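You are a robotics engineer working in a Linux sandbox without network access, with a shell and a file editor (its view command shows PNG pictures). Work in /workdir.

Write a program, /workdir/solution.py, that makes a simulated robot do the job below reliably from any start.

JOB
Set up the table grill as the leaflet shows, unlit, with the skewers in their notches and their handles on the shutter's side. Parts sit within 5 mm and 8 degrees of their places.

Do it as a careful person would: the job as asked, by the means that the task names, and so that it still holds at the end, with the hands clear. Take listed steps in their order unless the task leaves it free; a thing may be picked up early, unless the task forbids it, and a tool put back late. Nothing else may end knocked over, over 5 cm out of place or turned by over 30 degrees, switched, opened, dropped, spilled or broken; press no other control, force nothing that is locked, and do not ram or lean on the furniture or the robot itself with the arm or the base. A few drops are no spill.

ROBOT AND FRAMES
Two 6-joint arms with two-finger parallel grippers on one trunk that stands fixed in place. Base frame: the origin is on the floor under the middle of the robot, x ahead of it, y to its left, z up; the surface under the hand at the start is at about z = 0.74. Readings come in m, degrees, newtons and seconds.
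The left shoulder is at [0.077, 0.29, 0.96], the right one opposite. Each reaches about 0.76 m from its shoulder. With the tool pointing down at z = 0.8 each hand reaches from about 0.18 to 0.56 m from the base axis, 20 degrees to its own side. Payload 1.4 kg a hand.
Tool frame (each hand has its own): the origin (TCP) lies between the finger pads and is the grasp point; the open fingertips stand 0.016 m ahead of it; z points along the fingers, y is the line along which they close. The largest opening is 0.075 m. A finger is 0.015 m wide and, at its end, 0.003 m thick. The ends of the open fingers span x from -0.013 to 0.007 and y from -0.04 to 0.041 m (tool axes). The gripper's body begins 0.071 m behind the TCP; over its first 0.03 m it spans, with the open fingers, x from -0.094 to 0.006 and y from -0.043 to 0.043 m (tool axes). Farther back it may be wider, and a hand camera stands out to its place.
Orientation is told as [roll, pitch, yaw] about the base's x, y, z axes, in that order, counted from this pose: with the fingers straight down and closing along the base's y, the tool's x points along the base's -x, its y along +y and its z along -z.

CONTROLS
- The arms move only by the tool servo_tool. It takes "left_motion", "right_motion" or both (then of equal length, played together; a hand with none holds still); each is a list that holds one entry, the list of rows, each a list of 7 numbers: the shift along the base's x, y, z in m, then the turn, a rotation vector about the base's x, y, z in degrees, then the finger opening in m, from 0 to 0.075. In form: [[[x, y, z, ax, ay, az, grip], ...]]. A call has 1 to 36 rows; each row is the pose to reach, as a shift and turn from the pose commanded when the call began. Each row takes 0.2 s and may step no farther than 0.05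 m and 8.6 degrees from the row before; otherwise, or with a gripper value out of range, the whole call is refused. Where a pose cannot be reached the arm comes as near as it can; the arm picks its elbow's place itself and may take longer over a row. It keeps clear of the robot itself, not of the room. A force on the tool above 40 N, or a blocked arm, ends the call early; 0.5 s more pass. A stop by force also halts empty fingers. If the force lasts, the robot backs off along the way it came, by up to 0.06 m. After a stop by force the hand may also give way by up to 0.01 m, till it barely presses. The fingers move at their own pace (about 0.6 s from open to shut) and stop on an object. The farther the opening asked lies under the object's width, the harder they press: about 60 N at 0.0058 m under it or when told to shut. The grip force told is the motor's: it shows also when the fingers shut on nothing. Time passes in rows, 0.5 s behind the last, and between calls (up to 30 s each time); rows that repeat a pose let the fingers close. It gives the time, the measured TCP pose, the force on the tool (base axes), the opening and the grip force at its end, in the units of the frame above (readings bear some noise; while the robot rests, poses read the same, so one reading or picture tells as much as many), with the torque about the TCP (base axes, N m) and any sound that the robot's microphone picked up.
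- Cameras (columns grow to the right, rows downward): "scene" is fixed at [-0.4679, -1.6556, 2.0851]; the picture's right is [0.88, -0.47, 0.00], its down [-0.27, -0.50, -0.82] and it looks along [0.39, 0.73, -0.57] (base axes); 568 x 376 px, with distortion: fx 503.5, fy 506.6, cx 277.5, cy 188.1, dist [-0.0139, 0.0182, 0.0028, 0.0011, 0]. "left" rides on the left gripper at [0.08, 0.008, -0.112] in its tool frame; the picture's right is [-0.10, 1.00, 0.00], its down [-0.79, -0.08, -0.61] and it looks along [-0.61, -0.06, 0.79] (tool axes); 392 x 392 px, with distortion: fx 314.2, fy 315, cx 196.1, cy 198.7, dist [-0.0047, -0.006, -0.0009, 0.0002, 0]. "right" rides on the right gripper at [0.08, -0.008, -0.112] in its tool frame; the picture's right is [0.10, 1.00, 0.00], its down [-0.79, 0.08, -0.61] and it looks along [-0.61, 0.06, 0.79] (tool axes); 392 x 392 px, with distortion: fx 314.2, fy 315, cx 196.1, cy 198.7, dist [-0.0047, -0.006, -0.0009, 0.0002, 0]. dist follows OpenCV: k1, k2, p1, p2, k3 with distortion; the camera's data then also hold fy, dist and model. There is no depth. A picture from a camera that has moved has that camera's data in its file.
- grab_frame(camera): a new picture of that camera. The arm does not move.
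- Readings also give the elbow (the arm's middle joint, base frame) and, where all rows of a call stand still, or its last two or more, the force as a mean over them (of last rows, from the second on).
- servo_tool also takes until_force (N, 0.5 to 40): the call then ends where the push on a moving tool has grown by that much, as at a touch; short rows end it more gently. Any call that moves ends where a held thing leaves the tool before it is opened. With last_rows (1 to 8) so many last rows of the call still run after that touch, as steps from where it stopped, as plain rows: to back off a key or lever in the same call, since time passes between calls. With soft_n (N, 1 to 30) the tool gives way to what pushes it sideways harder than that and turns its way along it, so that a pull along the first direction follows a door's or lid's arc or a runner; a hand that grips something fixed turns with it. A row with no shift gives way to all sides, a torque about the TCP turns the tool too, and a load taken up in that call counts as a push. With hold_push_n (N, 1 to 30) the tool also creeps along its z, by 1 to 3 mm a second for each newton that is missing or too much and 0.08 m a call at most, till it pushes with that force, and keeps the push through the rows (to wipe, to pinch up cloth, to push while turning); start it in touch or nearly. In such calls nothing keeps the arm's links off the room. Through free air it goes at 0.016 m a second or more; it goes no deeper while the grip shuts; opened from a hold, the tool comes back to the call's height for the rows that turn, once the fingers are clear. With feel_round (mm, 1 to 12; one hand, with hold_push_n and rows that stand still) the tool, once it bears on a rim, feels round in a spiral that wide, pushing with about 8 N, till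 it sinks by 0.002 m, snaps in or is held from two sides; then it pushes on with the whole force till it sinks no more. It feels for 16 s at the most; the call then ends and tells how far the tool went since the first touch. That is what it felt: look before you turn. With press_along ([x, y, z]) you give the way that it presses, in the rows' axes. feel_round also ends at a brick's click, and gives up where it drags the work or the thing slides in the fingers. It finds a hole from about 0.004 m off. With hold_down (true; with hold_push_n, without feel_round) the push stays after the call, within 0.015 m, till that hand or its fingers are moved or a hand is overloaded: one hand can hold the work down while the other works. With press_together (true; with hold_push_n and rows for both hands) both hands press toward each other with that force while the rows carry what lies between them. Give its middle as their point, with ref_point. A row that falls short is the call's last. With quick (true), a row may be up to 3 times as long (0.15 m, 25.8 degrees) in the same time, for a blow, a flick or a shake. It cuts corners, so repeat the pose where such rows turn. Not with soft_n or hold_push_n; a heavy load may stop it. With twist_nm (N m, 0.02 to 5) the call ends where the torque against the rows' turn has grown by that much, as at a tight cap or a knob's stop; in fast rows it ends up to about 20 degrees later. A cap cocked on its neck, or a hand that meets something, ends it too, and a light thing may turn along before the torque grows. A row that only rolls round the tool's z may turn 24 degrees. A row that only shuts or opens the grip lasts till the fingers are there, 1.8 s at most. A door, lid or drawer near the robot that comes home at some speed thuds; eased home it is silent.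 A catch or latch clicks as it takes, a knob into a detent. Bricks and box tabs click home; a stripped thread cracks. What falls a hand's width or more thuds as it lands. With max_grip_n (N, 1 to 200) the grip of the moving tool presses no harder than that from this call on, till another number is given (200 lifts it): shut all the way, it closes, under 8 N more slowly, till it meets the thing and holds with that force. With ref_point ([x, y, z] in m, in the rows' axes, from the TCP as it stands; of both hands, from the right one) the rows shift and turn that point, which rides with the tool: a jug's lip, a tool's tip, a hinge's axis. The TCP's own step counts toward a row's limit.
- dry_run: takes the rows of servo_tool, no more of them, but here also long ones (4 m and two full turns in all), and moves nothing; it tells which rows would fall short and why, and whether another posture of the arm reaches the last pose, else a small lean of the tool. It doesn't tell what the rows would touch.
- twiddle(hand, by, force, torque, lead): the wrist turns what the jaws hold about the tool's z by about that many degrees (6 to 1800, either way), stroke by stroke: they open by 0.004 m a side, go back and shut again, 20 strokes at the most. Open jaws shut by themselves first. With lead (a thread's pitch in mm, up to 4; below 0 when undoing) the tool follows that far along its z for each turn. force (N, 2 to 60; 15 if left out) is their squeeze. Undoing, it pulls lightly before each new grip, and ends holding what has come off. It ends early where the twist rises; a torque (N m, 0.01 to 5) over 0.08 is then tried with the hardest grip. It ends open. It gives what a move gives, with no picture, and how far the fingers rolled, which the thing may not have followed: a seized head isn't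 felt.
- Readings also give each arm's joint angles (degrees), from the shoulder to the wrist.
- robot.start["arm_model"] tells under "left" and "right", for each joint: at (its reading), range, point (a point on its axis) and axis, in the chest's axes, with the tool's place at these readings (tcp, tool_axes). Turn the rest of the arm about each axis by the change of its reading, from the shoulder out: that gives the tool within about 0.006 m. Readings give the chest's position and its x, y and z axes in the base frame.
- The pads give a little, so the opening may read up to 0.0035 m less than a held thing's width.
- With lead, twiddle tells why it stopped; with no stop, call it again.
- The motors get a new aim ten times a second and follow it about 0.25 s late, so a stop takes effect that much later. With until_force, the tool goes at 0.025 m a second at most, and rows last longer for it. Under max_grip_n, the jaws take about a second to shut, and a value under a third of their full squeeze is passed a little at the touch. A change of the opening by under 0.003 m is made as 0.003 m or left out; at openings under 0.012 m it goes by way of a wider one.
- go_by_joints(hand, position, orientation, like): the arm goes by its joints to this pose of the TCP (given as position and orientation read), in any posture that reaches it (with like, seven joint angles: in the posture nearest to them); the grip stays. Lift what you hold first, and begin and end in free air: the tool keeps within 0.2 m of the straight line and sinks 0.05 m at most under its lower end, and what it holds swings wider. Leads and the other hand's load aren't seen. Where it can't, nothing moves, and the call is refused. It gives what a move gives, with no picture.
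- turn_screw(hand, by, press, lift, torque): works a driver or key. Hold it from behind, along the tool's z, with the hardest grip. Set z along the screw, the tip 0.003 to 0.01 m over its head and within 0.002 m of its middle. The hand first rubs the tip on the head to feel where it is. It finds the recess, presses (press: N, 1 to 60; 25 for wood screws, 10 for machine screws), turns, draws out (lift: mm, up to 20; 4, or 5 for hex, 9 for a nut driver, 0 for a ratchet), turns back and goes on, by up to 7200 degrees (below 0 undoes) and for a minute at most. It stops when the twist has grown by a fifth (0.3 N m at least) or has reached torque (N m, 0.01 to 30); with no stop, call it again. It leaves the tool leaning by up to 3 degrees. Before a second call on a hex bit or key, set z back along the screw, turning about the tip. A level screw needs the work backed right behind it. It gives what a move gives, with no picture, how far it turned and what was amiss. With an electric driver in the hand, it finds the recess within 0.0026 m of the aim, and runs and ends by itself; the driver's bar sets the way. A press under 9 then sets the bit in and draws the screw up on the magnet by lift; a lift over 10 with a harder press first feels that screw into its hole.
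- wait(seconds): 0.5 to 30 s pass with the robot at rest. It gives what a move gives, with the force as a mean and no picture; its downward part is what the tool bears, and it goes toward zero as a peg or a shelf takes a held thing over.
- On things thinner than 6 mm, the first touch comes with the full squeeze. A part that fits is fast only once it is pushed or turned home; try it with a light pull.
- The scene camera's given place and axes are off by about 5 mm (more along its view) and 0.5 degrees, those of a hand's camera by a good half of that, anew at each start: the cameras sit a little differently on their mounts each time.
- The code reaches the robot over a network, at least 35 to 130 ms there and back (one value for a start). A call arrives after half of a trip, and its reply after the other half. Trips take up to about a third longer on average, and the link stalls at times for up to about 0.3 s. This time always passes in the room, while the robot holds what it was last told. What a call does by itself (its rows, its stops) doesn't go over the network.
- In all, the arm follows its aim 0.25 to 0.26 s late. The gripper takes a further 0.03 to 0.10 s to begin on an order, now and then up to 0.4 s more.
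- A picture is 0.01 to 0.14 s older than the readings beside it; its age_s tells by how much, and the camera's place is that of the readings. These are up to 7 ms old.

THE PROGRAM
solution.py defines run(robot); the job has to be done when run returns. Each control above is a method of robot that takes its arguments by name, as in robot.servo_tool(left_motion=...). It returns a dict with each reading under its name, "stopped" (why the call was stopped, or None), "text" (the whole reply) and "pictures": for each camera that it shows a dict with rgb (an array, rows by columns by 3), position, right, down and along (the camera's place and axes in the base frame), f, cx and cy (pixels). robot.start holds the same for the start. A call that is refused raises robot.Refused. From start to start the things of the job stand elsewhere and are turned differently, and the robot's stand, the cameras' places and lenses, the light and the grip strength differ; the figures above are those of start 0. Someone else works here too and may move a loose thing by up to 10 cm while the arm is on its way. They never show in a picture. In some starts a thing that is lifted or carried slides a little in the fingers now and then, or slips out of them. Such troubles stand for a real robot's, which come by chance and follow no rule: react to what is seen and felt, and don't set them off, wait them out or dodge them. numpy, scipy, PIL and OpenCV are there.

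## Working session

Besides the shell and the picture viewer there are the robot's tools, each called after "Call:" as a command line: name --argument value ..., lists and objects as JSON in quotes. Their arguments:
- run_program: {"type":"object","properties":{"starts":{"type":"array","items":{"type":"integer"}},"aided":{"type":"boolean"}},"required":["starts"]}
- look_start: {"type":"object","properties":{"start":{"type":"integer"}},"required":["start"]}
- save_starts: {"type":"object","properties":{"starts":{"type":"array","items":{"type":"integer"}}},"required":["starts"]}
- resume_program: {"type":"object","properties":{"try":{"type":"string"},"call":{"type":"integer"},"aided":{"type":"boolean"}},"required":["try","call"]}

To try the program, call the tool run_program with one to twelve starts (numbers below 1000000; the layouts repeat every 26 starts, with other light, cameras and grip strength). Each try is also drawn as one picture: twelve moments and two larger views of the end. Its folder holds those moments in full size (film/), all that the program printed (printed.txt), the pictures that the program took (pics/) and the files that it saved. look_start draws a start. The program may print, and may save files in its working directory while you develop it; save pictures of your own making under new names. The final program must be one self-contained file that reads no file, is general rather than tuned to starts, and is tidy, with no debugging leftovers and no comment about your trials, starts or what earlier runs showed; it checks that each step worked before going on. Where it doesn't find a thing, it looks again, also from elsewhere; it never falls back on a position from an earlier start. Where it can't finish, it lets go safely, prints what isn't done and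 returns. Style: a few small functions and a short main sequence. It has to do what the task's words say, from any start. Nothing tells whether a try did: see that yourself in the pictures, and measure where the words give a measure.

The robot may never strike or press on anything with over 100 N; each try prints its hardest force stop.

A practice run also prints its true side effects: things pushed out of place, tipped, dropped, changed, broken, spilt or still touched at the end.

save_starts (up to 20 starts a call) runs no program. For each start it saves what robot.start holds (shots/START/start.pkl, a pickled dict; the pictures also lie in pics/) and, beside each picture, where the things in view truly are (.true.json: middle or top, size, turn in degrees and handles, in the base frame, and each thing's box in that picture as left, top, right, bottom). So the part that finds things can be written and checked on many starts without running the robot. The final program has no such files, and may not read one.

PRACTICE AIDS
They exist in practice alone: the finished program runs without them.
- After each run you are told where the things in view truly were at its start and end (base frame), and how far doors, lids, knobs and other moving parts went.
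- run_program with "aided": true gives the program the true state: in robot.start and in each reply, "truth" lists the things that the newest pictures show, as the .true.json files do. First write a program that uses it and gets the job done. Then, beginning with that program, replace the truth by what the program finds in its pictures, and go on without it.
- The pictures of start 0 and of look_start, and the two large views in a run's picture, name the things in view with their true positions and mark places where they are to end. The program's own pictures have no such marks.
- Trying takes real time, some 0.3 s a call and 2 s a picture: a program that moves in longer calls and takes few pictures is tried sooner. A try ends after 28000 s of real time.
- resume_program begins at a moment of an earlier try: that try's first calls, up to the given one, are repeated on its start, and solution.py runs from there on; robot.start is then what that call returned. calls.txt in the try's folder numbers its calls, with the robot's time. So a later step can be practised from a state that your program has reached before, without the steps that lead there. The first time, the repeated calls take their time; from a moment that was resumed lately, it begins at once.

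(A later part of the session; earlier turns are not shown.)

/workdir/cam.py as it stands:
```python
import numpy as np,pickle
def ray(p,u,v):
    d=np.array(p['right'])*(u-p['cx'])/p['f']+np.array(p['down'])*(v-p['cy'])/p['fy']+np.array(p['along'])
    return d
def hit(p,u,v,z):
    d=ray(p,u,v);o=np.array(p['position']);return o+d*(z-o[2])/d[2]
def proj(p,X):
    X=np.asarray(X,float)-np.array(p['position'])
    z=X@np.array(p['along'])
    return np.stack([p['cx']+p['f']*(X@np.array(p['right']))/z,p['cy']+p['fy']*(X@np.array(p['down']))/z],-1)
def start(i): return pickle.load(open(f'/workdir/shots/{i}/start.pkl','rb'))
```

```bash
cd /workdir; cat src/d_plan.py src/e_find.py src/f_bench.py
```

```text
# ---------------------------------------------------------------- finding a way

def hand_room(tools, width, obstacles):
    """The clearance of the gripper at these poses."""
    points, radii = hand_balls(round(width, 3))
    return clearance(apply(tools, points), radii, obstacles)


def arm_room(arm, joints, obstacles):
    """The clearance of the gripper and of what it holds at these joint angles."""
    tools = arm.pose_for(BELIEF.values, joints)
    room = hand_room(tools, max(arm.width, arm.grip), obstacles)
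    if arm.held:
        load = tools @ inv(arm.pose) @ arm.held.pose
        room = np.minimum(room, clearance(apply(load, arm.held.shape.skin), 0.0, obstacles))
    return room


def route(arm, goal, obstacles):
    """Joint angles that lead to the goal, well clear of everything but near both ends."""
    ends = np.array([arm.joints, goal])
    end_room, end_places = arm_room(arm, ends, obstacles), chain(ends)[-1][:, :3, 3]

    def free(joints):
        away = norm(chain(joints)[-1][:, None, :3, 3] - end_places, axis=-1)
        need = np.minimum((end_room - 0.3 * end_room.clip(0) - MM + 0.25 * away).min(1), 0.025)
        return arm_room(arm, joints, obstacles) >= need

    nodes = ends[0] + RNG.uniform(-0.4, 1.4, (500, 1)).clip(0, 1) * (ends[1] - ends[0])
    nodes += RNG.uniform(0.03, 0.5, (500, 1)) * (RNG.normal(size=(500, 6)) * (0.6, 0.8, 1, 1, 1, 1) - (0, 1, 0, 0, 0, 0))
    nodes = nodes.clip(*LIMITS)
    nodes = np.vstack([ends, nodes[free(nodes)]])
    costs = norm((nodes[:, None] - nodes) * (1, 1, 0.8, 0.5, 0.5, 0.3), axis=-1) + 0.1
    checked = set()
    for _ in range(400):
        before, way = dijkstra(costs, indices=1, return_predecessors=True)[1], [0]
        while before[way[-1]] >= 0:
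            way.append(before[way[-1]])
        if way[-1] != 1:
            break
        for a, b in set(zip(way, way[1:])) - checked:
            if not free(np.linspace(nodes[a], nodes[b], int(costs[a, b] / 0.025) + 2)[1:-1]).all():
                costs[a, b] = costs[b, a] = 0
                break
            checked.add((a, b))
        else:
            return nodes[way[1:]]
    raise Trouble('no free way for the %s arm' % arm.side)


def viewpoints(arm, targets, near, far):
    """For each target a chance pose of the tool from which its camera looks at it, past the fingers."""
    yaw, tilt, lean = RNG.uniform((-110, -20, -25), (110, 40, 25), (len(targets), 3)).T * DEG
    spot = (0.08, 0, -0.112) + RNG.uniform(near, far, (len(targets), 1)) * (-np.sin(21 * DEG), 0, np.cos(21 * DEG))
    return shift(*targets.T) @ turn(Z, yaw) @ turn(Y, -tilt) @ turn(X, lean) @ DOWN @ shift(*-spot.T)


def in_sight(arm, tools, points, screens):
    """How large each point's surroundings would show from each pose of the tool; nought if behind a screen."""
    mount = inv(arm.pose) @ arm.camera.pose
    eyes, free = tools @ mount, unobstructed(arm.lens, mount, max(arm.width, arm.grip))
    local = apply(inv(eyes), points)
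    seen = lookup(free, project(arm.lens, local)) & (local[..., Z] > 0)
    for boxes, pose in screens:
        back, (rows, columns) = inv(pose), np.nonzero(seen)
        seen[rows, columns] = ~hidden(apply(back, points)[columns], (back @ eyes)[rows, :3, 3], boxes)
    return seen * 0.3 * (eyes[:, None, Z, 3] - points[:, Z]) / np.sum(local ** 2, -1)


# ---------------------------------------------------------------- finding things

CELL = 3 * MM
WORK_PLACE = (-0.48, 0.42, -0.28, 0.32)  # x from, x to, y from, y to, seen from the grill
SKEWERS = ('chicken', 'leek')
# What each kind looks like from above: its height, and patches (colour, weight, x from, x to, y from, y to).


def patch(colour, length, width):
    """A rectangle of one colour with none of that colour round it."""
    x, y = length / 2, width / 2
    sides = (-x, x, y + 4, y + 12), (-x, x, -y - 12, -y - 4), (x + 4, x + 12, -y, y), (-x - 12, -x - 4, -y, y)
    return [(colour, 1, -x, x, -y, y)] + [(colour, weight, *side) for weight, side in zip((-.3, -.3, -.2, -.2), sides)]


HANDLE = [(AMBER, 0.2, -98, -72, -4, 4), (AMBER, -0.1, -98, -72, 9, 17), (AMBER, -0.1, -98, -72, -17, -9)]
PATTERNS = {
    'leaflet': (4, [(PALE, 1, -210, 210, 3, 15), (PALE, -0.8, -210, 210, -15, -3), (PALE, -0.2, 216, 250, 3, 15),
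                    (PALE, -0.2, -250, -216, 3, 15)]),
    'platter': (5, patch(PALE, 188, 258)),
    'pan': (6, patch(PALE, 196, 72) + [(DARK, 0.15, -15, 15, -8, 8)]),
    'grate': (4, patch(DARK, 108, 95)),
    'rail': (23, patch(PALE, 258, 8)),
    'charcoal': (12, patch(DARK, 82, 24)),
    'chicken': (13, patch(RED, 72, 26) + HANDLE),
    'leek': (13, patch(GREEN, 70, 28) + HANDLE),
    'holder': (14, patch(AMBER, 70, 32) + [(RED, 0.8, -35, 35, -16, 16)]),
}


def from_above(shots, frame, extent, height, screens, images):
    """The shots' images blended on a level plane in the frame, and where any of them shows it."""
    x, y = np.meshgrid(np.arange(*extent[:2], CELL), np.arange(*extent[2:], CELL), indexing='ij')
    points = apply(frame, np.stack([x, y, np.full(x.shape, height)], -1))
    total, weights = 0, 0
    for shot in shots:
        eye = shot.eye
        local = apply(inv(eye), points)
        pixels, distance = project(shot.picture, local), norm(local, axis=-1)
        seen = lookup(shot.free, pixels) & (local[..., Z] > 0)
        for boxes, pose in screens:
            seen[seen] = ~hidden(apply(inv(pose), points[seen]), (inv(pose) @ eye)[:3, 3], boxes)
        weight = seen * ((eye[Z, 3] - points[..., Z]) / distance) ** 8 / distance ** 2
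        total, weights = total + weight * lookup(images(shot), pixels), weights + weight
    return np.float32(total / (weights + 1e-9)), weights > 0


def matches(maps, patches, frame, extent, angles, count):
    """The best places of a pattern in the maps, each as a score and a pose."""
    reach = int(np.hypot(*np.abs([p[2:] for p in patches]).reshape(-1, 2, 2).max((0, 2))) * MM / CELL) + 1
    u, v = np.mgrid[-reach:reach + 1, -reach:reach + 1] * CELL / MM
    scores = np.zeros((len(angles),) + maps.shape[1:], np.float32)
    for score, angle in zip(scores, angles):
        x, y, kernels = u * np.cos(angle) + v * np.sin(angle), v * np.cos(angle) - u * np.sin(angle), {}
        for colour, weight, x0, x1, y0, y1 in patches:
            inside = (np.minimum(np.minimum(x - x0, x1 - x), np.minimum(y - y0, y1 - y)) * MM / CELL + 0.5).clip(0, 1)
            kernels[colour] = kernels.get(colour, 0) + weight * inside / inside.sum()
        for colour, kernel in kernels.items():
            score += cv2.filter2D(maps[colour], -1, np.float32(kernel), borderType=cv2.BORDER_CONSTANT)
    best, which = scores.max(0), scores.argmax(0)
    peaks = np.argwhere(best == maximum_filter(best, 7))
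    return [(best[i, j], frame @ shift(extent[0] + i * CELL, extent[2] + j * CELL) @ turn(Z, angles[which[i, j]]))
            for i, j in peaks[np.argsort(-best[tuple(peaks.T)])[:count]]]


def grill_guesses(shot):
    """Places where bright strips look like the grill's rim."""
    frame, extent = shift(z=TABLE), (0.1, 0.8, -0.45, 0.75)
    light, seen = from_above([shot], frame, extent, 0.1, [], lambda shot: np.log(shot.tones.sum(-1) + 3))
    fine, coarse = (cv2.GaussianBlur(light, (0, 0), s) / (cv2.GaussianBlur(np.float32(seen), (0, 0), s) + 1e-6) for s in (1.3, 5))
    ridges = ((fine - coarse) / 0.06).clip(-1, 1) * seen
    rim = [(0, 0.35, -130, 130, 50, 66), (0, 0.35, -130, 130, -66, -50), (0, 0.15, 114, 130, -38, 38),
           (0, 0.15, -130, -114, -38, 38)]
    return matches(ridges[None], rim, frame, extent, np.arange(-180, 0, 4) * DEG, 4)


def detect(shots, grill, wanted, screens):
    """The likeliest poses of the wanted things (a list of kinds) on the table, each with its kind and score."""
    found = []
    for kind in filter(wanted.count, PATTERNS):
        height, patches = PATTERNS[kind]
        maps, seen = from_above(shots, grill.pose, WORK_PLACE, height * MM, screens, lambda shot: shot.colours)
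        angles = np.zeros(1) if kind == 'leaflet' else np.arange(0, 360 if kind in SKEWERS else 180, 3) * DEG
        for score, pose in matches(maps, patches, grill.pose, WORK_PLACE, angles, 30):
            points = apply(pose, SHAPES[kind].skin * (0.8, 0.5, 1))
            taken = [(k, p) for k, p, _ in found if k != 'platter' or kind not in SKEWERS]
            if score > 0.3 and [k for k, *_ in found].count(kind) < wanted.count(kind) and not any(
                    covers(*other, points) > 0.15 for other in taken):
                found.append((kind, pose, score))
    return found


def covers(kind, pose, points):
    """The share of the points that lie over a thing; a leaflet's picture reaches far behind it."""
    bounds = SHAPES[kind].bounds[:2] + (((-0.05, 0.05), (0, 0.4)) if kind == 'leaflet' else 0)
    local = apply(inv(pose), points)[:, :2]
    return np.mean(((local > bounds[:, 0]) & (local < bounds[:, 1])).all(1))


# ---------------------------------------------------------------- the robot at its work place

PARKED = np.array([0, -25, 95, 84, 0, 0]) * DEG
KIT = ['leaflet', 'platter', 'holder', 'pan'] + 2 * ['grate', 'rail', 'leek'] + 3 * ['chicken'] + 4 * ['charcoal']
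LYING = six((5, 5, 0.3), (0.3, 0.3, 5))  # the doubt about a thing on the table whose place is known roughly


class Bench:
    """Both arms and all the things that they have found."""

    def __init__(self, robot):
        self.arms = [Arm(robot, side) for side in ('left', 'right')]
        self.grill, self.things = None, []
        for arm in self.arms:
            arm.find_fingertips(arm.lens)

    def obstacles(self, arm, without=None):
        fixed = [(SHAPES['trunk'], np.eye(4)), (SHAPES['shoulders'], np.eye(4))]
        fixed += [(SHAPES['hand'], other.pose_for(BELIEF.values, PARKED)) for other in self.arms if other is not arm]
        if not self.grill:
            return fixed + [(SHAPES['unknown'], np.eye(4))]
        fixed += [(SHAPES[kind], self.grill.pose) for kind in ('grill', 'beyond', 'unsurveyed')[:2 if self.things else 3]]
        return fixed + [(thing.shape, thing.pose) for thing in self.things if thing not in (without, arm.held)]

    def screens(self):
        """What hides the table from the cameras."""
        return [(SHAPES['trunk'].boxes, np.eye(4)), (self.grill.shape.bounds[None], self.grill.pose)]

    def go(self, arm, joints):
        """Takes an arm to these joint angles, once the other one is out of the way."""
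        for other in self.arms:
            if other is not arm and norm(other.joints - PARKED) > 0.1:
                other.play(route(other, PARKED, self.obstacles(other)))
        arm.play(route(arm, joints, self.obstacles(arm)), 0.7 if arm.held else 1.0)
        if arm.stopped:
            raise Trouble('the %s arm was stopped on its way: %s' % (arm.side, arm.stopped))

    def best_look(self, arms, targets, distances, worth):
        """A shot from the viewpoint that is worth most, out of many aimed at the targets; None if none is worth any."""
        choices = []
        for arm in arms:
            tools = viewpoints(arm, targets[RNG.integers(len(targets), size=4000)], *distances)
            joints = arm.joints_for(tools[arm.slack(tools) > 3 * DEG][:350])
            joints = joints[arm_room(arm, joints, self.obstacles(arm)) > 0.022]
            if len(joints):
                values = worth(arm, arm.pose_for(BELIEF.values, joints))
                ranks = values * np.exp(-0.06 * norm(joints - arm.joints, axis=1))
                choices.append((ranks.max(), arm, joints[ranks.argmax()]))
        rank, arm, joints = max(choices, key=lambda choice: choice[0], default=(0, None, None))
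        if rank > 0:
            self.go(arm, joints)
            return arm.look()

    def look_at(self, thing, arms, distances=(0.17, 0.33)):
        points = apply(thing.pose, thing.shape.skin)
        points = points[::len(points) // 40 + 1]
        screens = [(SHAPES['trunk'].boxes, np.eye(4))] + [(self.grill.shape.cores, self.grill.pose)] * (thing is not self.grill)
        shot = self.best_look(arms, thing.middle + RNG.normal(size=(50, 3)) * (0.02, 0.02, 0), distances,
                              lambda arm, tools: np.sqrt(in_sight(arm, tools, points, screens).clip(0, 1.4)).mean(1))
        if not shot:
            raise Trouble('no way to look at the %s' % thing.kind)
        return shot

    def locate(self, shot, thing, least=0.5):
        return shot.locate(thing, [self.grill] + self.things, least) >= least

    def check_grill(self, shot):
        """Refines the grill's place and the arm's calibration; tells whether the shot agrees with them."""
        return shot.sees(self.grill, self.things) < 200 or self.locate(shot, self.grill, 0.6)

    def find_grill(self):
        self.grill, grill = None, self.grill or Thing('grill', np.eye(4), LYING)
        for attempt in range(12):
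            arm = self.arms[attempt % 3 == 1]
            spot = np.array([(0.5, 0.1, 0.82), (0.5, -0.05, 0.82), (0.42, 0.35, 0.82)][attempt % 3])
            area = spot + RNG.normal(size=(60, 3)) * (0.06, 0.1, 0)
            shot = self.best_look([arm], spot + RNG.normal(size=(50, 3)) * 0.03, (0.27, 0.42), lambda arm, tools: np.sqrt(
                in_sight(arm, tools, area, [])).mean(1) * (abs(tools[:, Y, 3]) < 0.34))
            if shot and self.recognise_grill(shot, grill):
                return
        raise Trouble('the grill was not found')

    def recognise_grill(self, shot, grill):
        """Whether the shot shows the grill and closer looks by both arms bear it out."""
        def share(pose, least=2.0):
            grill.put(pose, six((6, 6, 0.1), (0.1, 0.1, 3)))
            return shot.locate(grill, least=least) * (shot.sees(grill) > 600)
        before = BELIEF.values.copy(), BELIEF.spread.copy()
        if share(max((pose for _, pose in grill_guesses(shot)), key=share), 0.72) >= 0.72:
            self.grill = grill
            if all(self.locate(self.look_at(grill, [arm], (0.22, 0.4)), grill, 0.68) for arm in 2 * [shot.arm]):
                return True
        self.grill, (BELIEF.values, BELIEF.spread) = None, before
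        return False

    def survey(self, wanted):
        """Looks over the whole work place until the wanted kinds of things are found there."""
        x, y = combinations(np.arange(-0.46, 0.41, 0.025), np.arange(-0.26, 0.29, 0.025))
        spots = np.c_[x, y, np.full(len(x), 0.01)]
        spots = spots[(box_distance(spots, self.grill.shape.bounds[None])[:, 0] > 0.015) & ((y < 0.21) | (x < -0.25))]
        spots, shots = apply(self.grill.pose, spots), []
        for enough in (0.55, 0.75, 0.9):
            seen = np.zeros(len(spots))
            for arm in sorted(self.arms, key=lambda arm: -norm(arm.joints - PARKED)):
                self.sweep(arm, spots, seen, enough, shots)
            found = detect(shots, self.grill, wanted, self.screens())
            if len(found) == len(wanted):
                break
        return found, shots

    def sweep(self, arm, spots, seen, enough, shots):
        """Takes shots until the arm's side of the spots has been seen well enough."""
        mine = norm(spots - arm.foot.base[:3, 3], axis=1) < norm(spots - arm.foot.base[:3, 3] * (1, -1, 1), axis=1) + 0.04

        def gain(arm, tools):
            return (in_sight(arm, tools, spots[mine], self.screens()).clip(0, enough) - seen[mine]).clip(0).sum(1) - 1.5
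        if not any(shot.arm is arm for shot in shots) and mine.sum() > 20:
            shots.append(self.look_at(self.grill, [arm], (0.22, 0.45)))
            self.check_grill(shots[-1])
        for _ in range(10):
            open_spots = spots[mine & (seen < enough)]
            shot = len(open_spots) and self.best_look([arm], open_spots, (0.24, 0.44), gain)
            if not shot:
                return
            self.check_grill(shot)
            np.maximum(seen, in_sight(arm, arm.pose[None], spots, self.screens())[0], out=seen)
            shots.append(shot)

    def find_things(self):
        """Finds all that lies on the table, afresh."""
        kept = [thing for thing in self.things if thing.carrier or thing.kind == 'leaflet']
        wanted = list((Counter(KIT) - Counter(thing.kind for thing in kept)).elements())
        found, shots = self.survey(wanted)
        self.things = kept
        for kind, pose, _ in found:
            if kind in SKEWERS and any(covers(*other[:2], pose[None, :3, 3]) for other in found if other[0] == 'platter'):
                pose = shift(z=4 * MM) @ pose
            self.things.append(Thing(kind, pose @ turn(X, -30 * DEG * (kind == 'leaflet')), LYING))
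        if not any(thing.kind == 'shutter' for thing in kept):
            self.things += [Thing('shutter', thing.pose @ shift(z=4 * MM), LYING) for thing in self.things
                            if thing.kind == 'holder']
        for thing in self.things:
            if thing not in kept and thing.kind != 'leaflet':
                self.locate(max(shots, key=lambda shot: shot.sees(thing, [self.grill]) / norm(
                    shot.eye[:3, 3] - thing.middle) ** 0.5), thing, 0.55)
```

```bash
cd /workdir; cat src/g_grip.py; cat t14.py; cat ds.py; cat x_survey.py; ls runs | tail; ls runs/$(ls runs | tail -1)
```

```text
# ---------------------------------------------------------------- choosing a grip

PAD = np.array([0.5, 0, 11]) * MM  # the spot on the fingers that is set on the part
# For each kind its grips: places along the part, height, turn of the jaws, width between them, and a cost.
GRIPS = {
    'shutter': [((0,), 41, 0, 6, 0)],
    'pan': [((0,), 15, 0, 5.4, 0), ((0,), 15, 90, 36, 0.5)],
    'grate': [((0,), 16, 0, 7.2, 0), ((0,), 16, 90, 31, 0.5)],
    'charcoal': [((0,), 11, 0, 25, 0), ((-14, 14), 11, 0, 25, 1)],
    'rail': [((0,), 13, 0, 9, 0), ((-22, 22), 13, 0, 9, 0.5)],
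    'chicken': [((-79,), 10.5, 0, 9, 0), ((-56,), 11.5, 0, 4, 1)],
}
GRIPS['leek'] = GRIPS['chicken']
BACK = 0.06  # how far before the grip the hand stops to look


@lru_cache(maxsize=None)
def grips(kind):
    """Each grip's spot on the part, the tool's pose at that spot, the part's width there and the grip's cost."""
    rows = [(x * MM, z * MM, (yaw + flip) * DEG, tilt * DEG, width * MM, cost + (tilt / 40) ** 2 * (1 + (tilt < 0)))
            for xs, z, yaw, width, cost in GRIPS[kind] for x in xs for flip in (0, 180) for tilt in range(-40, 56, 5)]
    x, z, yaw, tilt, widths, costs = np.array(rows).T
    return shift(x, 0, z) @ turn(Z, yaw), turn(Y, -tilt) @ DOWN @ shift(*-PAD), widths, costs


@lru_cache(maxsize=None)
def releases(kind):
    """Poses in which a part may be let go, seen from its place, and their costs."""
    if kind == 'shutter':
        lean, depth = np.array([(6, 14), (9, 12), (12, 9), (15, 7), (18, 5)]).T
        poses = shift(0, 3.7 * MM, (28.4 - depth) * MM) @ turn(X, lean * DEG) @ shift(y=-3 * MM)
        return poses, (lean / 12) ** 2
    if kind == 'rail':
        lean = np.array([0, 4, -4, 8, -8, 12, -12, 16, 20, 24])
        depth = np.interp(abs(lean), (4, 24), (5, 2)) * MM
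        return shift(z=13.4 * MM - depth / 2) @ turn(X, lean * DEG) @ shift(z=-depth / 2), (lean / 8) ** 2
    leans, ease = (np.arange(-32, 33, 4), 16) if kind in ('charcoal', *SKEWERS) else (np.arange(-12, 13, 4), 5)
    lean, drop = combinations(leans, (1, 4, 8, 13, 20))
    shape = SHAPES[kind]
    poses = shift(z=shape.middle[Z]) @ turn(X, lean * DEG) @ shift(z=-shape.middle[Z])
    sunk = 0 if kind in SKEWERS else -apply(poses, shape.skin)[..., Z].min(1)
    return shift(z=drop * MM + sunk) @ poses, (lean / ease) ** 2 + (drop / 6) ** 2


class Stop:
    """The ways to have the hand at one end of a carry: rows are grips, columns their variants.

    Their clearance is worked out only as they come into question.
    """

    def __init__(self, arm, tools, costs, approaches, openings, obstacles, wanted):
        self.arm, self.tools, self.approaches, self.obstacles, self.wanted = arm, tools, approaches, obstacles, wanted
        self.openings = np.broadcast_to(openings, costs.shape)
        slack = arm.slack(tools) / DEG
        self.costs = np.where(slack > 0, costs + (1 - slack / 8).clip(0) ** 2, np.inf)
        self.checked = np.isinf(self.costs)

    def way(self, grip, variant):
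        """The poses on the hand's way in, or out if it holds nothing; the last one is the nearest."""
        return shift(*(np.linspace(1, 0, 7)[:, None] ** 2 * self.approaches[grip, variant]).T) @ self.tools[grip, variant]

    def check(self, grip):
        """Whether the grip's cheapest variant has been checked; if not, a few more are."""
        order = np.argsort(self.costs[grip])
        if self.checked[grip, order[0]]:
            return True
        batch = order[~self.checked[grip, order]][:16]
        ways = np.array([self.way(grip, variant) for variant in batch])
        room = np.zeros(len(batch))
        for opening in np.unique(self.openings[grip, batch]):
            same = self.openings[grip, batch] == opening
            room[same] = hand_room(ways[same].reshape(-1, 4, 4), opening, self.obstacles).reshape(-1, 7).min(1)
        possible = (room > self.wanted - 5 * MM) & (self.arm.slack(ways).min(1) > 0)
        self.costs[grip, batch] += np.where(possible, 3 * ((self.wanted - room).clip(0) / (5 * MM)) ** 2, np.inf)
        self.checked[grip, batch] = True
        return False


def pick_stop(bench, arm, part, pose):
    """Ways to take a part that lies at the pose. The jaws may come askew or leaning: they right it as they shut."""
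    spots, holds, widths, costs = grips(part.kind)
    lean, skew, spare = combinations(np.arange(-32, 33, 8), np.arange(-30, 31, 10), (9, 16))
    rise = shift(z=abs(np.sin(lean * DEG)) * widths[:, None] / 4)
    tools = pose @ spots[:, None] @ rise @ turn(Z, skew * DEG) @ turn(X, lean * DEG) @ holds[:, None]
    openings = (widths[:, None] / np.cos(skew * DEG) + (spare + 0.4 * abs(skew)) * MM).clip(0, OPEN).round(3)
    obstacles = bench.obstacles(arm, part) + [(part.shape, pose)]
    return Stop(arm, tools, costs[:, None] + (lean / 12) ** 2 + (skew / 12) ** 2 + 0.3 * (spare < 16),
                -BACK * tools[..., :3, Z], openings, obstacles, 5.5 * MM)


def place_stop(bench, arm, part, place, holds, widths):
    """Ways to bring a part, held in these ways, to its place."""
    poses, costs = releases(part.kind)
    if part.kind not in SKEWERS:
        poses, costs = np.vstack([poses, poses @ turn(Z, np.pi)]), np.r_[costs, costs]
    poses = place @ poses
    tools, rises = poses @ holds[:, None], np.maximum(TABLE + 0.115 - poses[:, Z, 3], 0.03)[:, None]
    ups = poses[:, :3, Z] if part.kind == 'shutter' else np.eye(3)[Z] + 0.5 * (poses[:, :3, Z] - np.eye(3)[Z]) * (
        part.kind == 'charcoal')
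    return Stop(arm, tools, np.tile(costs, (len(holds), 1)), np.broadcast_to(ups * rises, tools.shape[:2] + (3,)),
                widths[:, None] + 4 * MM, bench.obstacles(arm, part), 4 * MM)


def cheapest(*stops, limit=25):
    """The cost and the number of the grip that suits all the stops best."""
    while True:
        totals = sum(stop.costs.min(1) for stop in stops)
        grip = totals.argmin()
        if totals[grip] > limit:
            return np.inf, grip
        if all([stop.check(grip) for stop in stops]):
            return totals[grip], grip
from ds import *
import time,sys
from cam import start
PLACES=[('shutter',shift(0,-70.2*MM,16.6*MM)),('pan',shift(0,0,20.5*MM))]+[('grate',shift(x*MM,0,46*MM)) for x in(-56,56)]+[('charcoal',shift(x*MM,y*MM,51.3*MM)) for y in(23.5,-23.5) for x in(-56,56)]+[('rail',shift(0,y*MM,86.6*MM)) for y in(43,-43)]+[(k,shift(x*MM,0,95.6*MM)@turn(Z,90*DEG)) for k,x in zip(['chicken','leek']*3,range(-88,89,44))]
LEAF={14:(-.015,.194),2:(.09,.206),4:(.057,.197),8:(-.018,.185),13:(.027,.215),23:(.03,.218),1:(-.069,.188),3:(.018,.209),5:(.057,.215),12:(-.033,.221),22:(-.003,.218),11:(.051,.218)}
def bench(n):
    L,T=load(n)
    class R:start=start(n)
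    BELIEF.__init__();b=Bench(R)
    for k,p in T:
        t=Thing(k,p,LYING)
        if k=='grill':b.grill=t
        else:b.things.append(t)
    b.things.append(Thing('leaflet',b.grill.pose@shift(*LEAF[n])@turn(X,-30*DEG),LYING))
    return b
if __name__=='__main__':
  for n in map(int,sys.argv[1:]):
    b=bench(n);out=[];t0=time.time()
    for kind,P in PLACES:
        sp,ho,w,c=grips(kind);res=[]
        for a in b.arms:
            parts=[t for t in b.things if t.kind==kind and not t.carrier]
            for part in parts:
                pl=place_stop(b,a,part,b.grill.pose@P,sp@ho,w);pk=pick_stop(b,a,part,part.pose)
                cost,g=cheapest(pk,pl);res.append((cost,a.side[0],part,pk.costs[g].min(),pl,pk))
        cost,s,part,c1,pl,pk=min(res,key=lambda r:r[0])
        extra=''
        if cost>7:extra='[pick %.1f place %.1f @%.2f,%.2f]'%(min(cheapest(r[5])[0] for r in res if r[2] is part),min(cheapest(r[4])[0] for r in res),*part.middle[:2])
        out.append('%s %s%.1f%s'%(kind[:3],s,cost,extra));part.put(P,LYING,b.grill)
    print(n,round(time.time()-t0),' '.join(out),flush=True)
from core import *
import pickle,glob
from sheet import sheet
from pg import draw
np.set_printoptions(precision=3,suppress=True,linewidth=170)
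KIND={'ash pan':'pan','fire grate':'grate','charcoal stick':'charcoal','vent shutter':'shutter','skewer rail':'rail','chicken skewer':'chicken','leek skewer':'leek','clay table grill':'grill','shutter holder':'holder','skewer platter':'platter'}
def tpose(t):
    T=shift(t['centre'][0],t['centre'][1],t['foot_top_z'][0])@turn(Z,t['yaw']*DEG);k=KIND[t['name']]
    if k=='grill':return T@shift(0,5.4*MM)
    if k in('chicken','leek'):return T@turn(Z,90*DEG)@shift(0.017)
    return T
def load(n):
    L=pickle.load(open(sorted(glob.glob(f'/workdir/runs/0[01]?_start{n}/log.pkl'))[-1],'rb'));T={}
    for l in L:
        for t in l['truth']:
            if t['name'] in KIND:T[(t['name'],tuple(t['centre']))]=(KIND[t['name']],tpose(t))
    return L,list(T.values())
NS=[14,1,2,3,4,5,8,12,13,22,23,11]
import pickle
def truth_pose(t):
    T=shift(t['centre'][0],t['centre'][1],t['foot_top_z'][0])@turn(Z,t['yaw']*DEG)
    return T@shift(0,5.4*MM) if 'grill' in t['name'] else T
def run(robot):
    arms=[Arm(robot,s) for s in('left','right')]
    views={};log=[]
    class R:
        def grab_frame(s,camera):
            s.r=robot.grab_frame(camera=camera);return s.r
        def servo_tool(s,**k): return robot.servo_tool(**k)
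    r=R()
    for a in arms:
        a.find_fingertips(robot.start['pictures'][a.side]);a.robot=r
    truths=list(robot.start['truth'])
    def record(a,v,truth,g=None):
        q=a.fit(v,g) if g else 0;views[a]=v;truths.extend(truth)
        log.append(dict(side=a.side,pic=v.picture,free=v.free,eye=a.camera.pose,grill=g and g.pose,truth=truth,q=q,reading=a.reading,width=a.width))
    for a in arms:
        p=robot.start['pictures'][a.side];record(a,View(p,unobstructed(p,inv(a.pose)@a.camera.pose,a.width)),robot.start['truth'])
    fixed=[(SHAPES['robot'],np.eye(4))]
    def obst(a): return fixed+[(SHAPES['hand'],o.pose) for o in arms if o is not a]
    def goto(a,q):
        a.play(route(a,q,obst(a)));e=untwist(inv(chain(a.joints)[-1])@chain(q)[-1])
        if norm(e[:3])>0.006 or norm(e[3:])>0.03 or a.stopped:print('   MISS',e/six(1,1),a.stopped,q/DEG)
    park=np.array([0,-25,95,84,0,0])*DEG
    for a in arms: goto(a,park)
    for k,(s,x,y) in enumerate([(0,.5,.1),(0,.42,.35),(1,.5,0),(0,.55,0),(0,.6,0.1),(0,.4,0.4),(0,.5,0.2),(0,.5,-0.05),(0,.55,0.05)]):
        if k>2 and any('grill' in t['name'] for t in truths):break
        a=arms[s];T=viewpoints(a,np.tile([x,y,0.82],(3000,1)),0.28,0.45);T=T[a.slack(T)>5*DEG]
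        T=T[(T[:,2,3]>0.95)&(T[:,0,3]<0.42)&(abs(T[:,1,3])<0.34)&(T[:,1,3]*a.sign>0)];T=T[hand_room(T,OPEN,obst(a))>0.029]
        if not len(T):print('none',k);continue
        i=np.argmax(T[:,2,3]-0.05*norm(a.joints_for(T)-a.joints,axis=1));goto(a,a.joints_for(T[i]));v=a.look();record(a,v,r.r['truth'])
    t=[t for t in truths if 'grill' in t['name']][0];print(t['centre'],t['yaw'])
    g=Thing('grill',truth_pose(t),six((1,1,.1),(.1,.1,.3)));G=g.pose
    leaflet=(SHAPES['leaflet'],G@shift(-0.045,0.172)@turn(X,-30*DEG))
    fixed+=[leaflet,(SHAPES['wall'],G@shift(-0.48)),(g.shape,shift(0,0,0.03)@G)]
    goto(arms[1],park)
    x,y=combinations(np.arange(-0.46,0.5,0.025),np.arange(-0.27,0.27,0.025))
    grid=np.c_[x,y,np.full(len(x),0.01)]
    grid=apply(G,grid[(box_distance(grid,g.shape.bounds[None])[:,0]>0.015)&~((y>0.17)&(abs(x+0.045)<0.225))])
    seen=np.zeros(len(grid));tall=[(g.shape,G),leaflet]
    for a in arms:
        mine=norm(grid-a.foot.base[:3,3],axis=1)<norm(grid-a.foot.base[:3,3]*(1,-1,1),axis=1)+0.05
        for k in range(12):
            tg=np.tile(g.middle,(3000,1)) if k<2 else grid[RNG.integers(len(grid),size=3000)]
            T=viewpoints(a,tg,*((0.25,0.35) if k<2 else (0.3,0.48)));T=T[a.slack(T)>5*DEG][:400]
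            if not len(T):continue
            T=T[(hand_room(T,OPEN,obst(a))>0.029)&(T[:,2,3]>TABLE+0.12)&(T[:,1,3]*a.sign>-0.1)]
            if not len(T):continue
            J=a.joints_for(T);S=in_sight(a,T,views[a],grid,tall)
            gain=((S.clip(0,0.75)-seen).clip(0)*mine).sum(1)
            if k<2: gain=gain*0.2+100*in_sight(a,T,views[a],apply(g.pose,g.shape.skin[g.shape.skin[:,2]>0.09]),[]).clip(0,1).mean(1)
            i=np.argmax(gain-2*norm(J-a.joints,axis=1))
            if gain[i]<4:break
            goto(a,J[i]);v=a.look();record(a,v,r.r['truth'],g)
            seen=np.maximum(seen,in_sight(a,a.pose[None],v,grid,tall)[0].clip(0,0.75))
        goto(a,park)
    print((seen>0.5).mean().round(2))
    pickle.dump(log,open('log.pkl','wb'))
010_start16
010_start2
010_start22
010_start23
010_start3
010_start4
010_start5
010_start8
011_start22
011_start8
calls.txt
film
film.png
fr.pkl
pics
printed.txt
solution.py
```

View /workdir/start0/pics/000_scene.png

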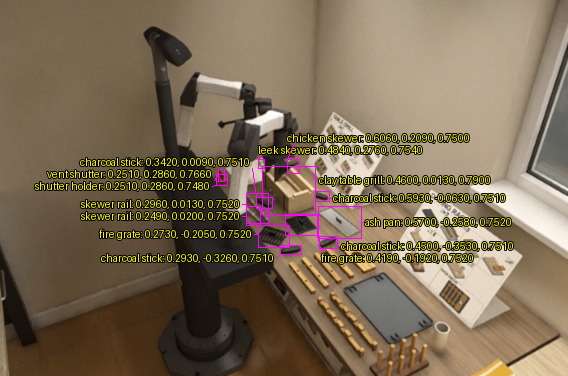

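```bash
cd /workdir; cat sheet.py pg.py cam.py | head -80; ls runs/010_start2/pics | head -40; ls view | tail -30; cat runs/010_start2/printed.txt; head -20 runs/010_start2/calls.txt
```

```text
import sys,pickle,numpy as np
from PIL import Image, ImageDraw
def sheet(ims,cols,out,labels=None,scale=1):
    ims=[Image.fromarray(i) if isinstance(i,np.ndarray) else (Image.open(i) if isinstance(i,str) else i) for i in ims]
    ims=[i.resize((int(i.width*scale),int(i.height*scale)),Image.LANCZOS) if scale!=1 else i for i in ims]
    w=max(i.width for i in ims);h=max(i.height for i in ims)
    rows=(len(ims)+cols-1)//cols
    S=Image.new('RGB',(w*cols,h*rows))
    d=ImageDraw.Draw(S)
    for k,i in enumerate(ims):
        S.paste(i,(k%cols*w,k//cols*h))
        if labels: d.text((k%cols*w+3,k//cols*h+3),str(labels[k]),fill=(0,255,255))
    S.save(out)
if __name__=='__main__':
    out=sys.argv[1];cols=int(sys.argv[2]);scale=float(sys.argv[3])
    fs=sys.argv[4:]
    sheet(fs,cols,out,[f.split('/')[-1] for f in fs],scale)
# offline photogrammetry helpers
import numpy as np,cv2,pickle
from scipy.optimize import least_squares
from scipy.ndimage import map_coordinates
from kin import *
from sheet import sheet
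from PIL import Image
np.set_printoptions(precision=2,suppress=True,linewidth=170)
def pose(p,R):
    T=np.eye(4);T[:3,:3]=R;T[:3,3]=p;return T
def se3(x): return pose(x[:3],rv(x[3:6]))
def flat(x,y,z,yaw): return pose([x,y,z],rv([0,0,np.radians(yaw)]))
inv=np.linalg.inv
def app(T,X): return X@T[:3,:3].T+T[:3,3]
def campose(pic):
    M=np.array([pic['right'],pic['down'],pic['along']]).T
    return pose(pic['position'],Rot.from_matrix(M).as_matrix())
def project(pic,X):
    x=X[...,0]/X[...,2];y=X[...,1]/X[...,2];r=x*x+y*y;k=pic['dist'];f=1+k[0]*r+k[1]*r*r
    return np.stack([pic['cx']+pic['f']*(x*f+2*k[2]*x*y+k[3]*(r+2*x*x)),pic['cy']+pic['fy']*(y*f+k[2]*(r+2*y*y)+2*k[3]*x*y)],-1)
def inside(B,P): return ((P[:,None]>B[None,:,0::2])&(P[:,None]<B[None,:,1::2])).all(-1).any(-1)
def edge_index(B,step):
    """samples as (box, axis, corner a, corner b, fraction)"""
    out=[]
    for i,b in enumerate(B):
        for ax in range(3):
            L=b[2*ax+1]-b[2*ax];n=max(1,int(L/step))
            for u in (0,1):
                for v in (0,1):
                    out+=[(i,ax,u,v,(k+.5)/n) for k in range(n)]
    I=np.array(out);P,D=edge_points(B,I)
    ax=I[:,1].astype(int);E=np.eye(3);U=E[(ax+1)%3]*2e-4;V=E[(ax+2)%3]*2e-4
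    c=sum(inside(B,P+a*U+b*V).astype(int) for a in(-1,1) for b in(-1,1))
    return I[c%2==1]
def edge_points(B,I):
    i,ax,u,v=I[:,:4].astype(int).T;t=I[:,4];n=np.arange(len(I));P=np.zeros((len(I),3))
    P[n,ax]=B[i,2*ax]*(1-t)+B[i,2*ax+1]*t
    P[n,(ax+1)%3]=B[i,2*((ax+1)%3)+u];P[n,(ax+2)%3]=B[i,2*((ax+2)%3)+v]
    return P,np.eye(3)[ax]
def hidden(B,P,eye):
    d=eye-P;d[np.abs(d)<1e-9]=1e-9
    a=(B[None,:,0::2]+1e-4-P[:,None])/d[:,None];b=(B[None,:,1::2]-1e-4-P[:,None])/d[:,None]
    lo=np.minimum(a,b).max(-1);hi=np.maximum(a,b).min(-1)
    return ((hi>np.maximum(lo,1e-3))&(lo<1)).any(-1)
def finger_mask(pics):
    m=np.percentile(np.array([p['rgb'].max(-1) for p in pics]),85,axis=0)<105
    m=m.astype(np.uint8);m[330:]=1;m[:130]=0
    m[:]=np.maximum.accumulate(m,axis=0)
    return cv2.dilate(m,np.ones((7,7),np.uint8))>0
def prep(pic,s=0.7): return cv2.GaussianBlur(np.sqrt(pic['rgb'].astype(np.float32)),(0,0),s)
def visible(pic,mask,T,B,P,D):
    X=app(T,P);uv=project(pic,X);h,w=mask.shape
    k=(X[:,2]>0.02)&(np.abs(X[:,:2]).max(1)<X[:,2])&(uv>3).all(1)&(uv[:,0]<w-4)&(uv[:,1]<h-4)
    k[k]=~mask[uv[k,1].astype(int),uv[k,0].astype(int)]
    k[k]=~hidden(B,P[k],inv(T)[:3,3])
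    t=project(pic,app(T,P[k]+1e-4*D[k]))-uv[k];t/=np.linalg.norm(t,axis=1,keepdims=True)
    return k,uv[k],np.stack([-t[:,1],t[:,0]],1)
def search(img,uv,n,reach):
    s=np.arange(-reach-1,reach+1.1,0.5);t=np.stack([n[:,1],-n[:,0]],1)
    pr=0
    for a in(-2,-1,0,1,2):
        q=(uv[:,None]+s[None,:,None]*n[:,None]+a*t[:,None]).astype(np.float32)
        pr=pr+cv2.remap(img,q[...,0],q[...,1],cv2.INTER_LINEAR,borderMode=cv2.BORDER_REPLICATE)/5
000_left.json
000_left.png
000_right.json
000_right.png
000_scene.json
000_scene.png
005_left.json
005_left.png
007_left.json
007_left.png
009_right.json
009_right.png
013_left.json
013_left.png
016_left.json
016_left.png
018_left.json
018_left.png
021_left.json
021_left.png
023_left.json
023_left.png
026_left.json
026_left.png
028_left.json
028_left.png
031_left.json
031_left.png
035_right.json
035_right.png
037_right.json
037_right.png
039_right.json
039_right.png
042_right.json
042_right.png
044_right.json
044_right.png
047_right.json
047_right.png
a.png
b.png
c.png
leaf2.png
[0.461, 0.062, 0.79] -90.0
0.99
1 2.1 s servo_tool
2 4.2 s servo_tool
3 5.6 s servo_tool
4 5.7 s grab_frame
5 7.5 s servo_tool
6 7.6 s grab_frame
7 10.2 s servo_tool
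8 10.3 s grab_frame
9 13.1 s servo_tool
10 17.1 s servo_tool
11 17.2 s grab_frame
12 18.4 s servo_tool
13 18.5 s grab_frame
14 22.0 s servo_tool
15 22.1 s grab_frame
16 24.2 s servo_tool
17 24.2 s grab_frame
18 27.8 s servo_tool
19 27.8 s grab_frame
20 29.8 s servo_tool
```

```bash
cd /workdir; python sheet.py view/a.png 4 1 $(ls runs/010_start2/pics/0{13,16,18,21,23,26,35,37,39,42,44,47}_*.png); cat runs/010_start2/pics/016_left.json | head -60
```

```text
{"position": [0.4202, 0.3076, 0.9659], "right": [0.9925, 0.0965, 0.0746], "down": [-0.0428, -0.297, 0.954], "along": [0.1142, -0.95, -0.2907], "f": 314.2, "cx": 196.1, "cy": 198.7, "fy": 315.0, "dist": [-0.0047, -0.006, -0.0009, 0.0002, 0], "model": "radial", "age_s": 0.037}
```

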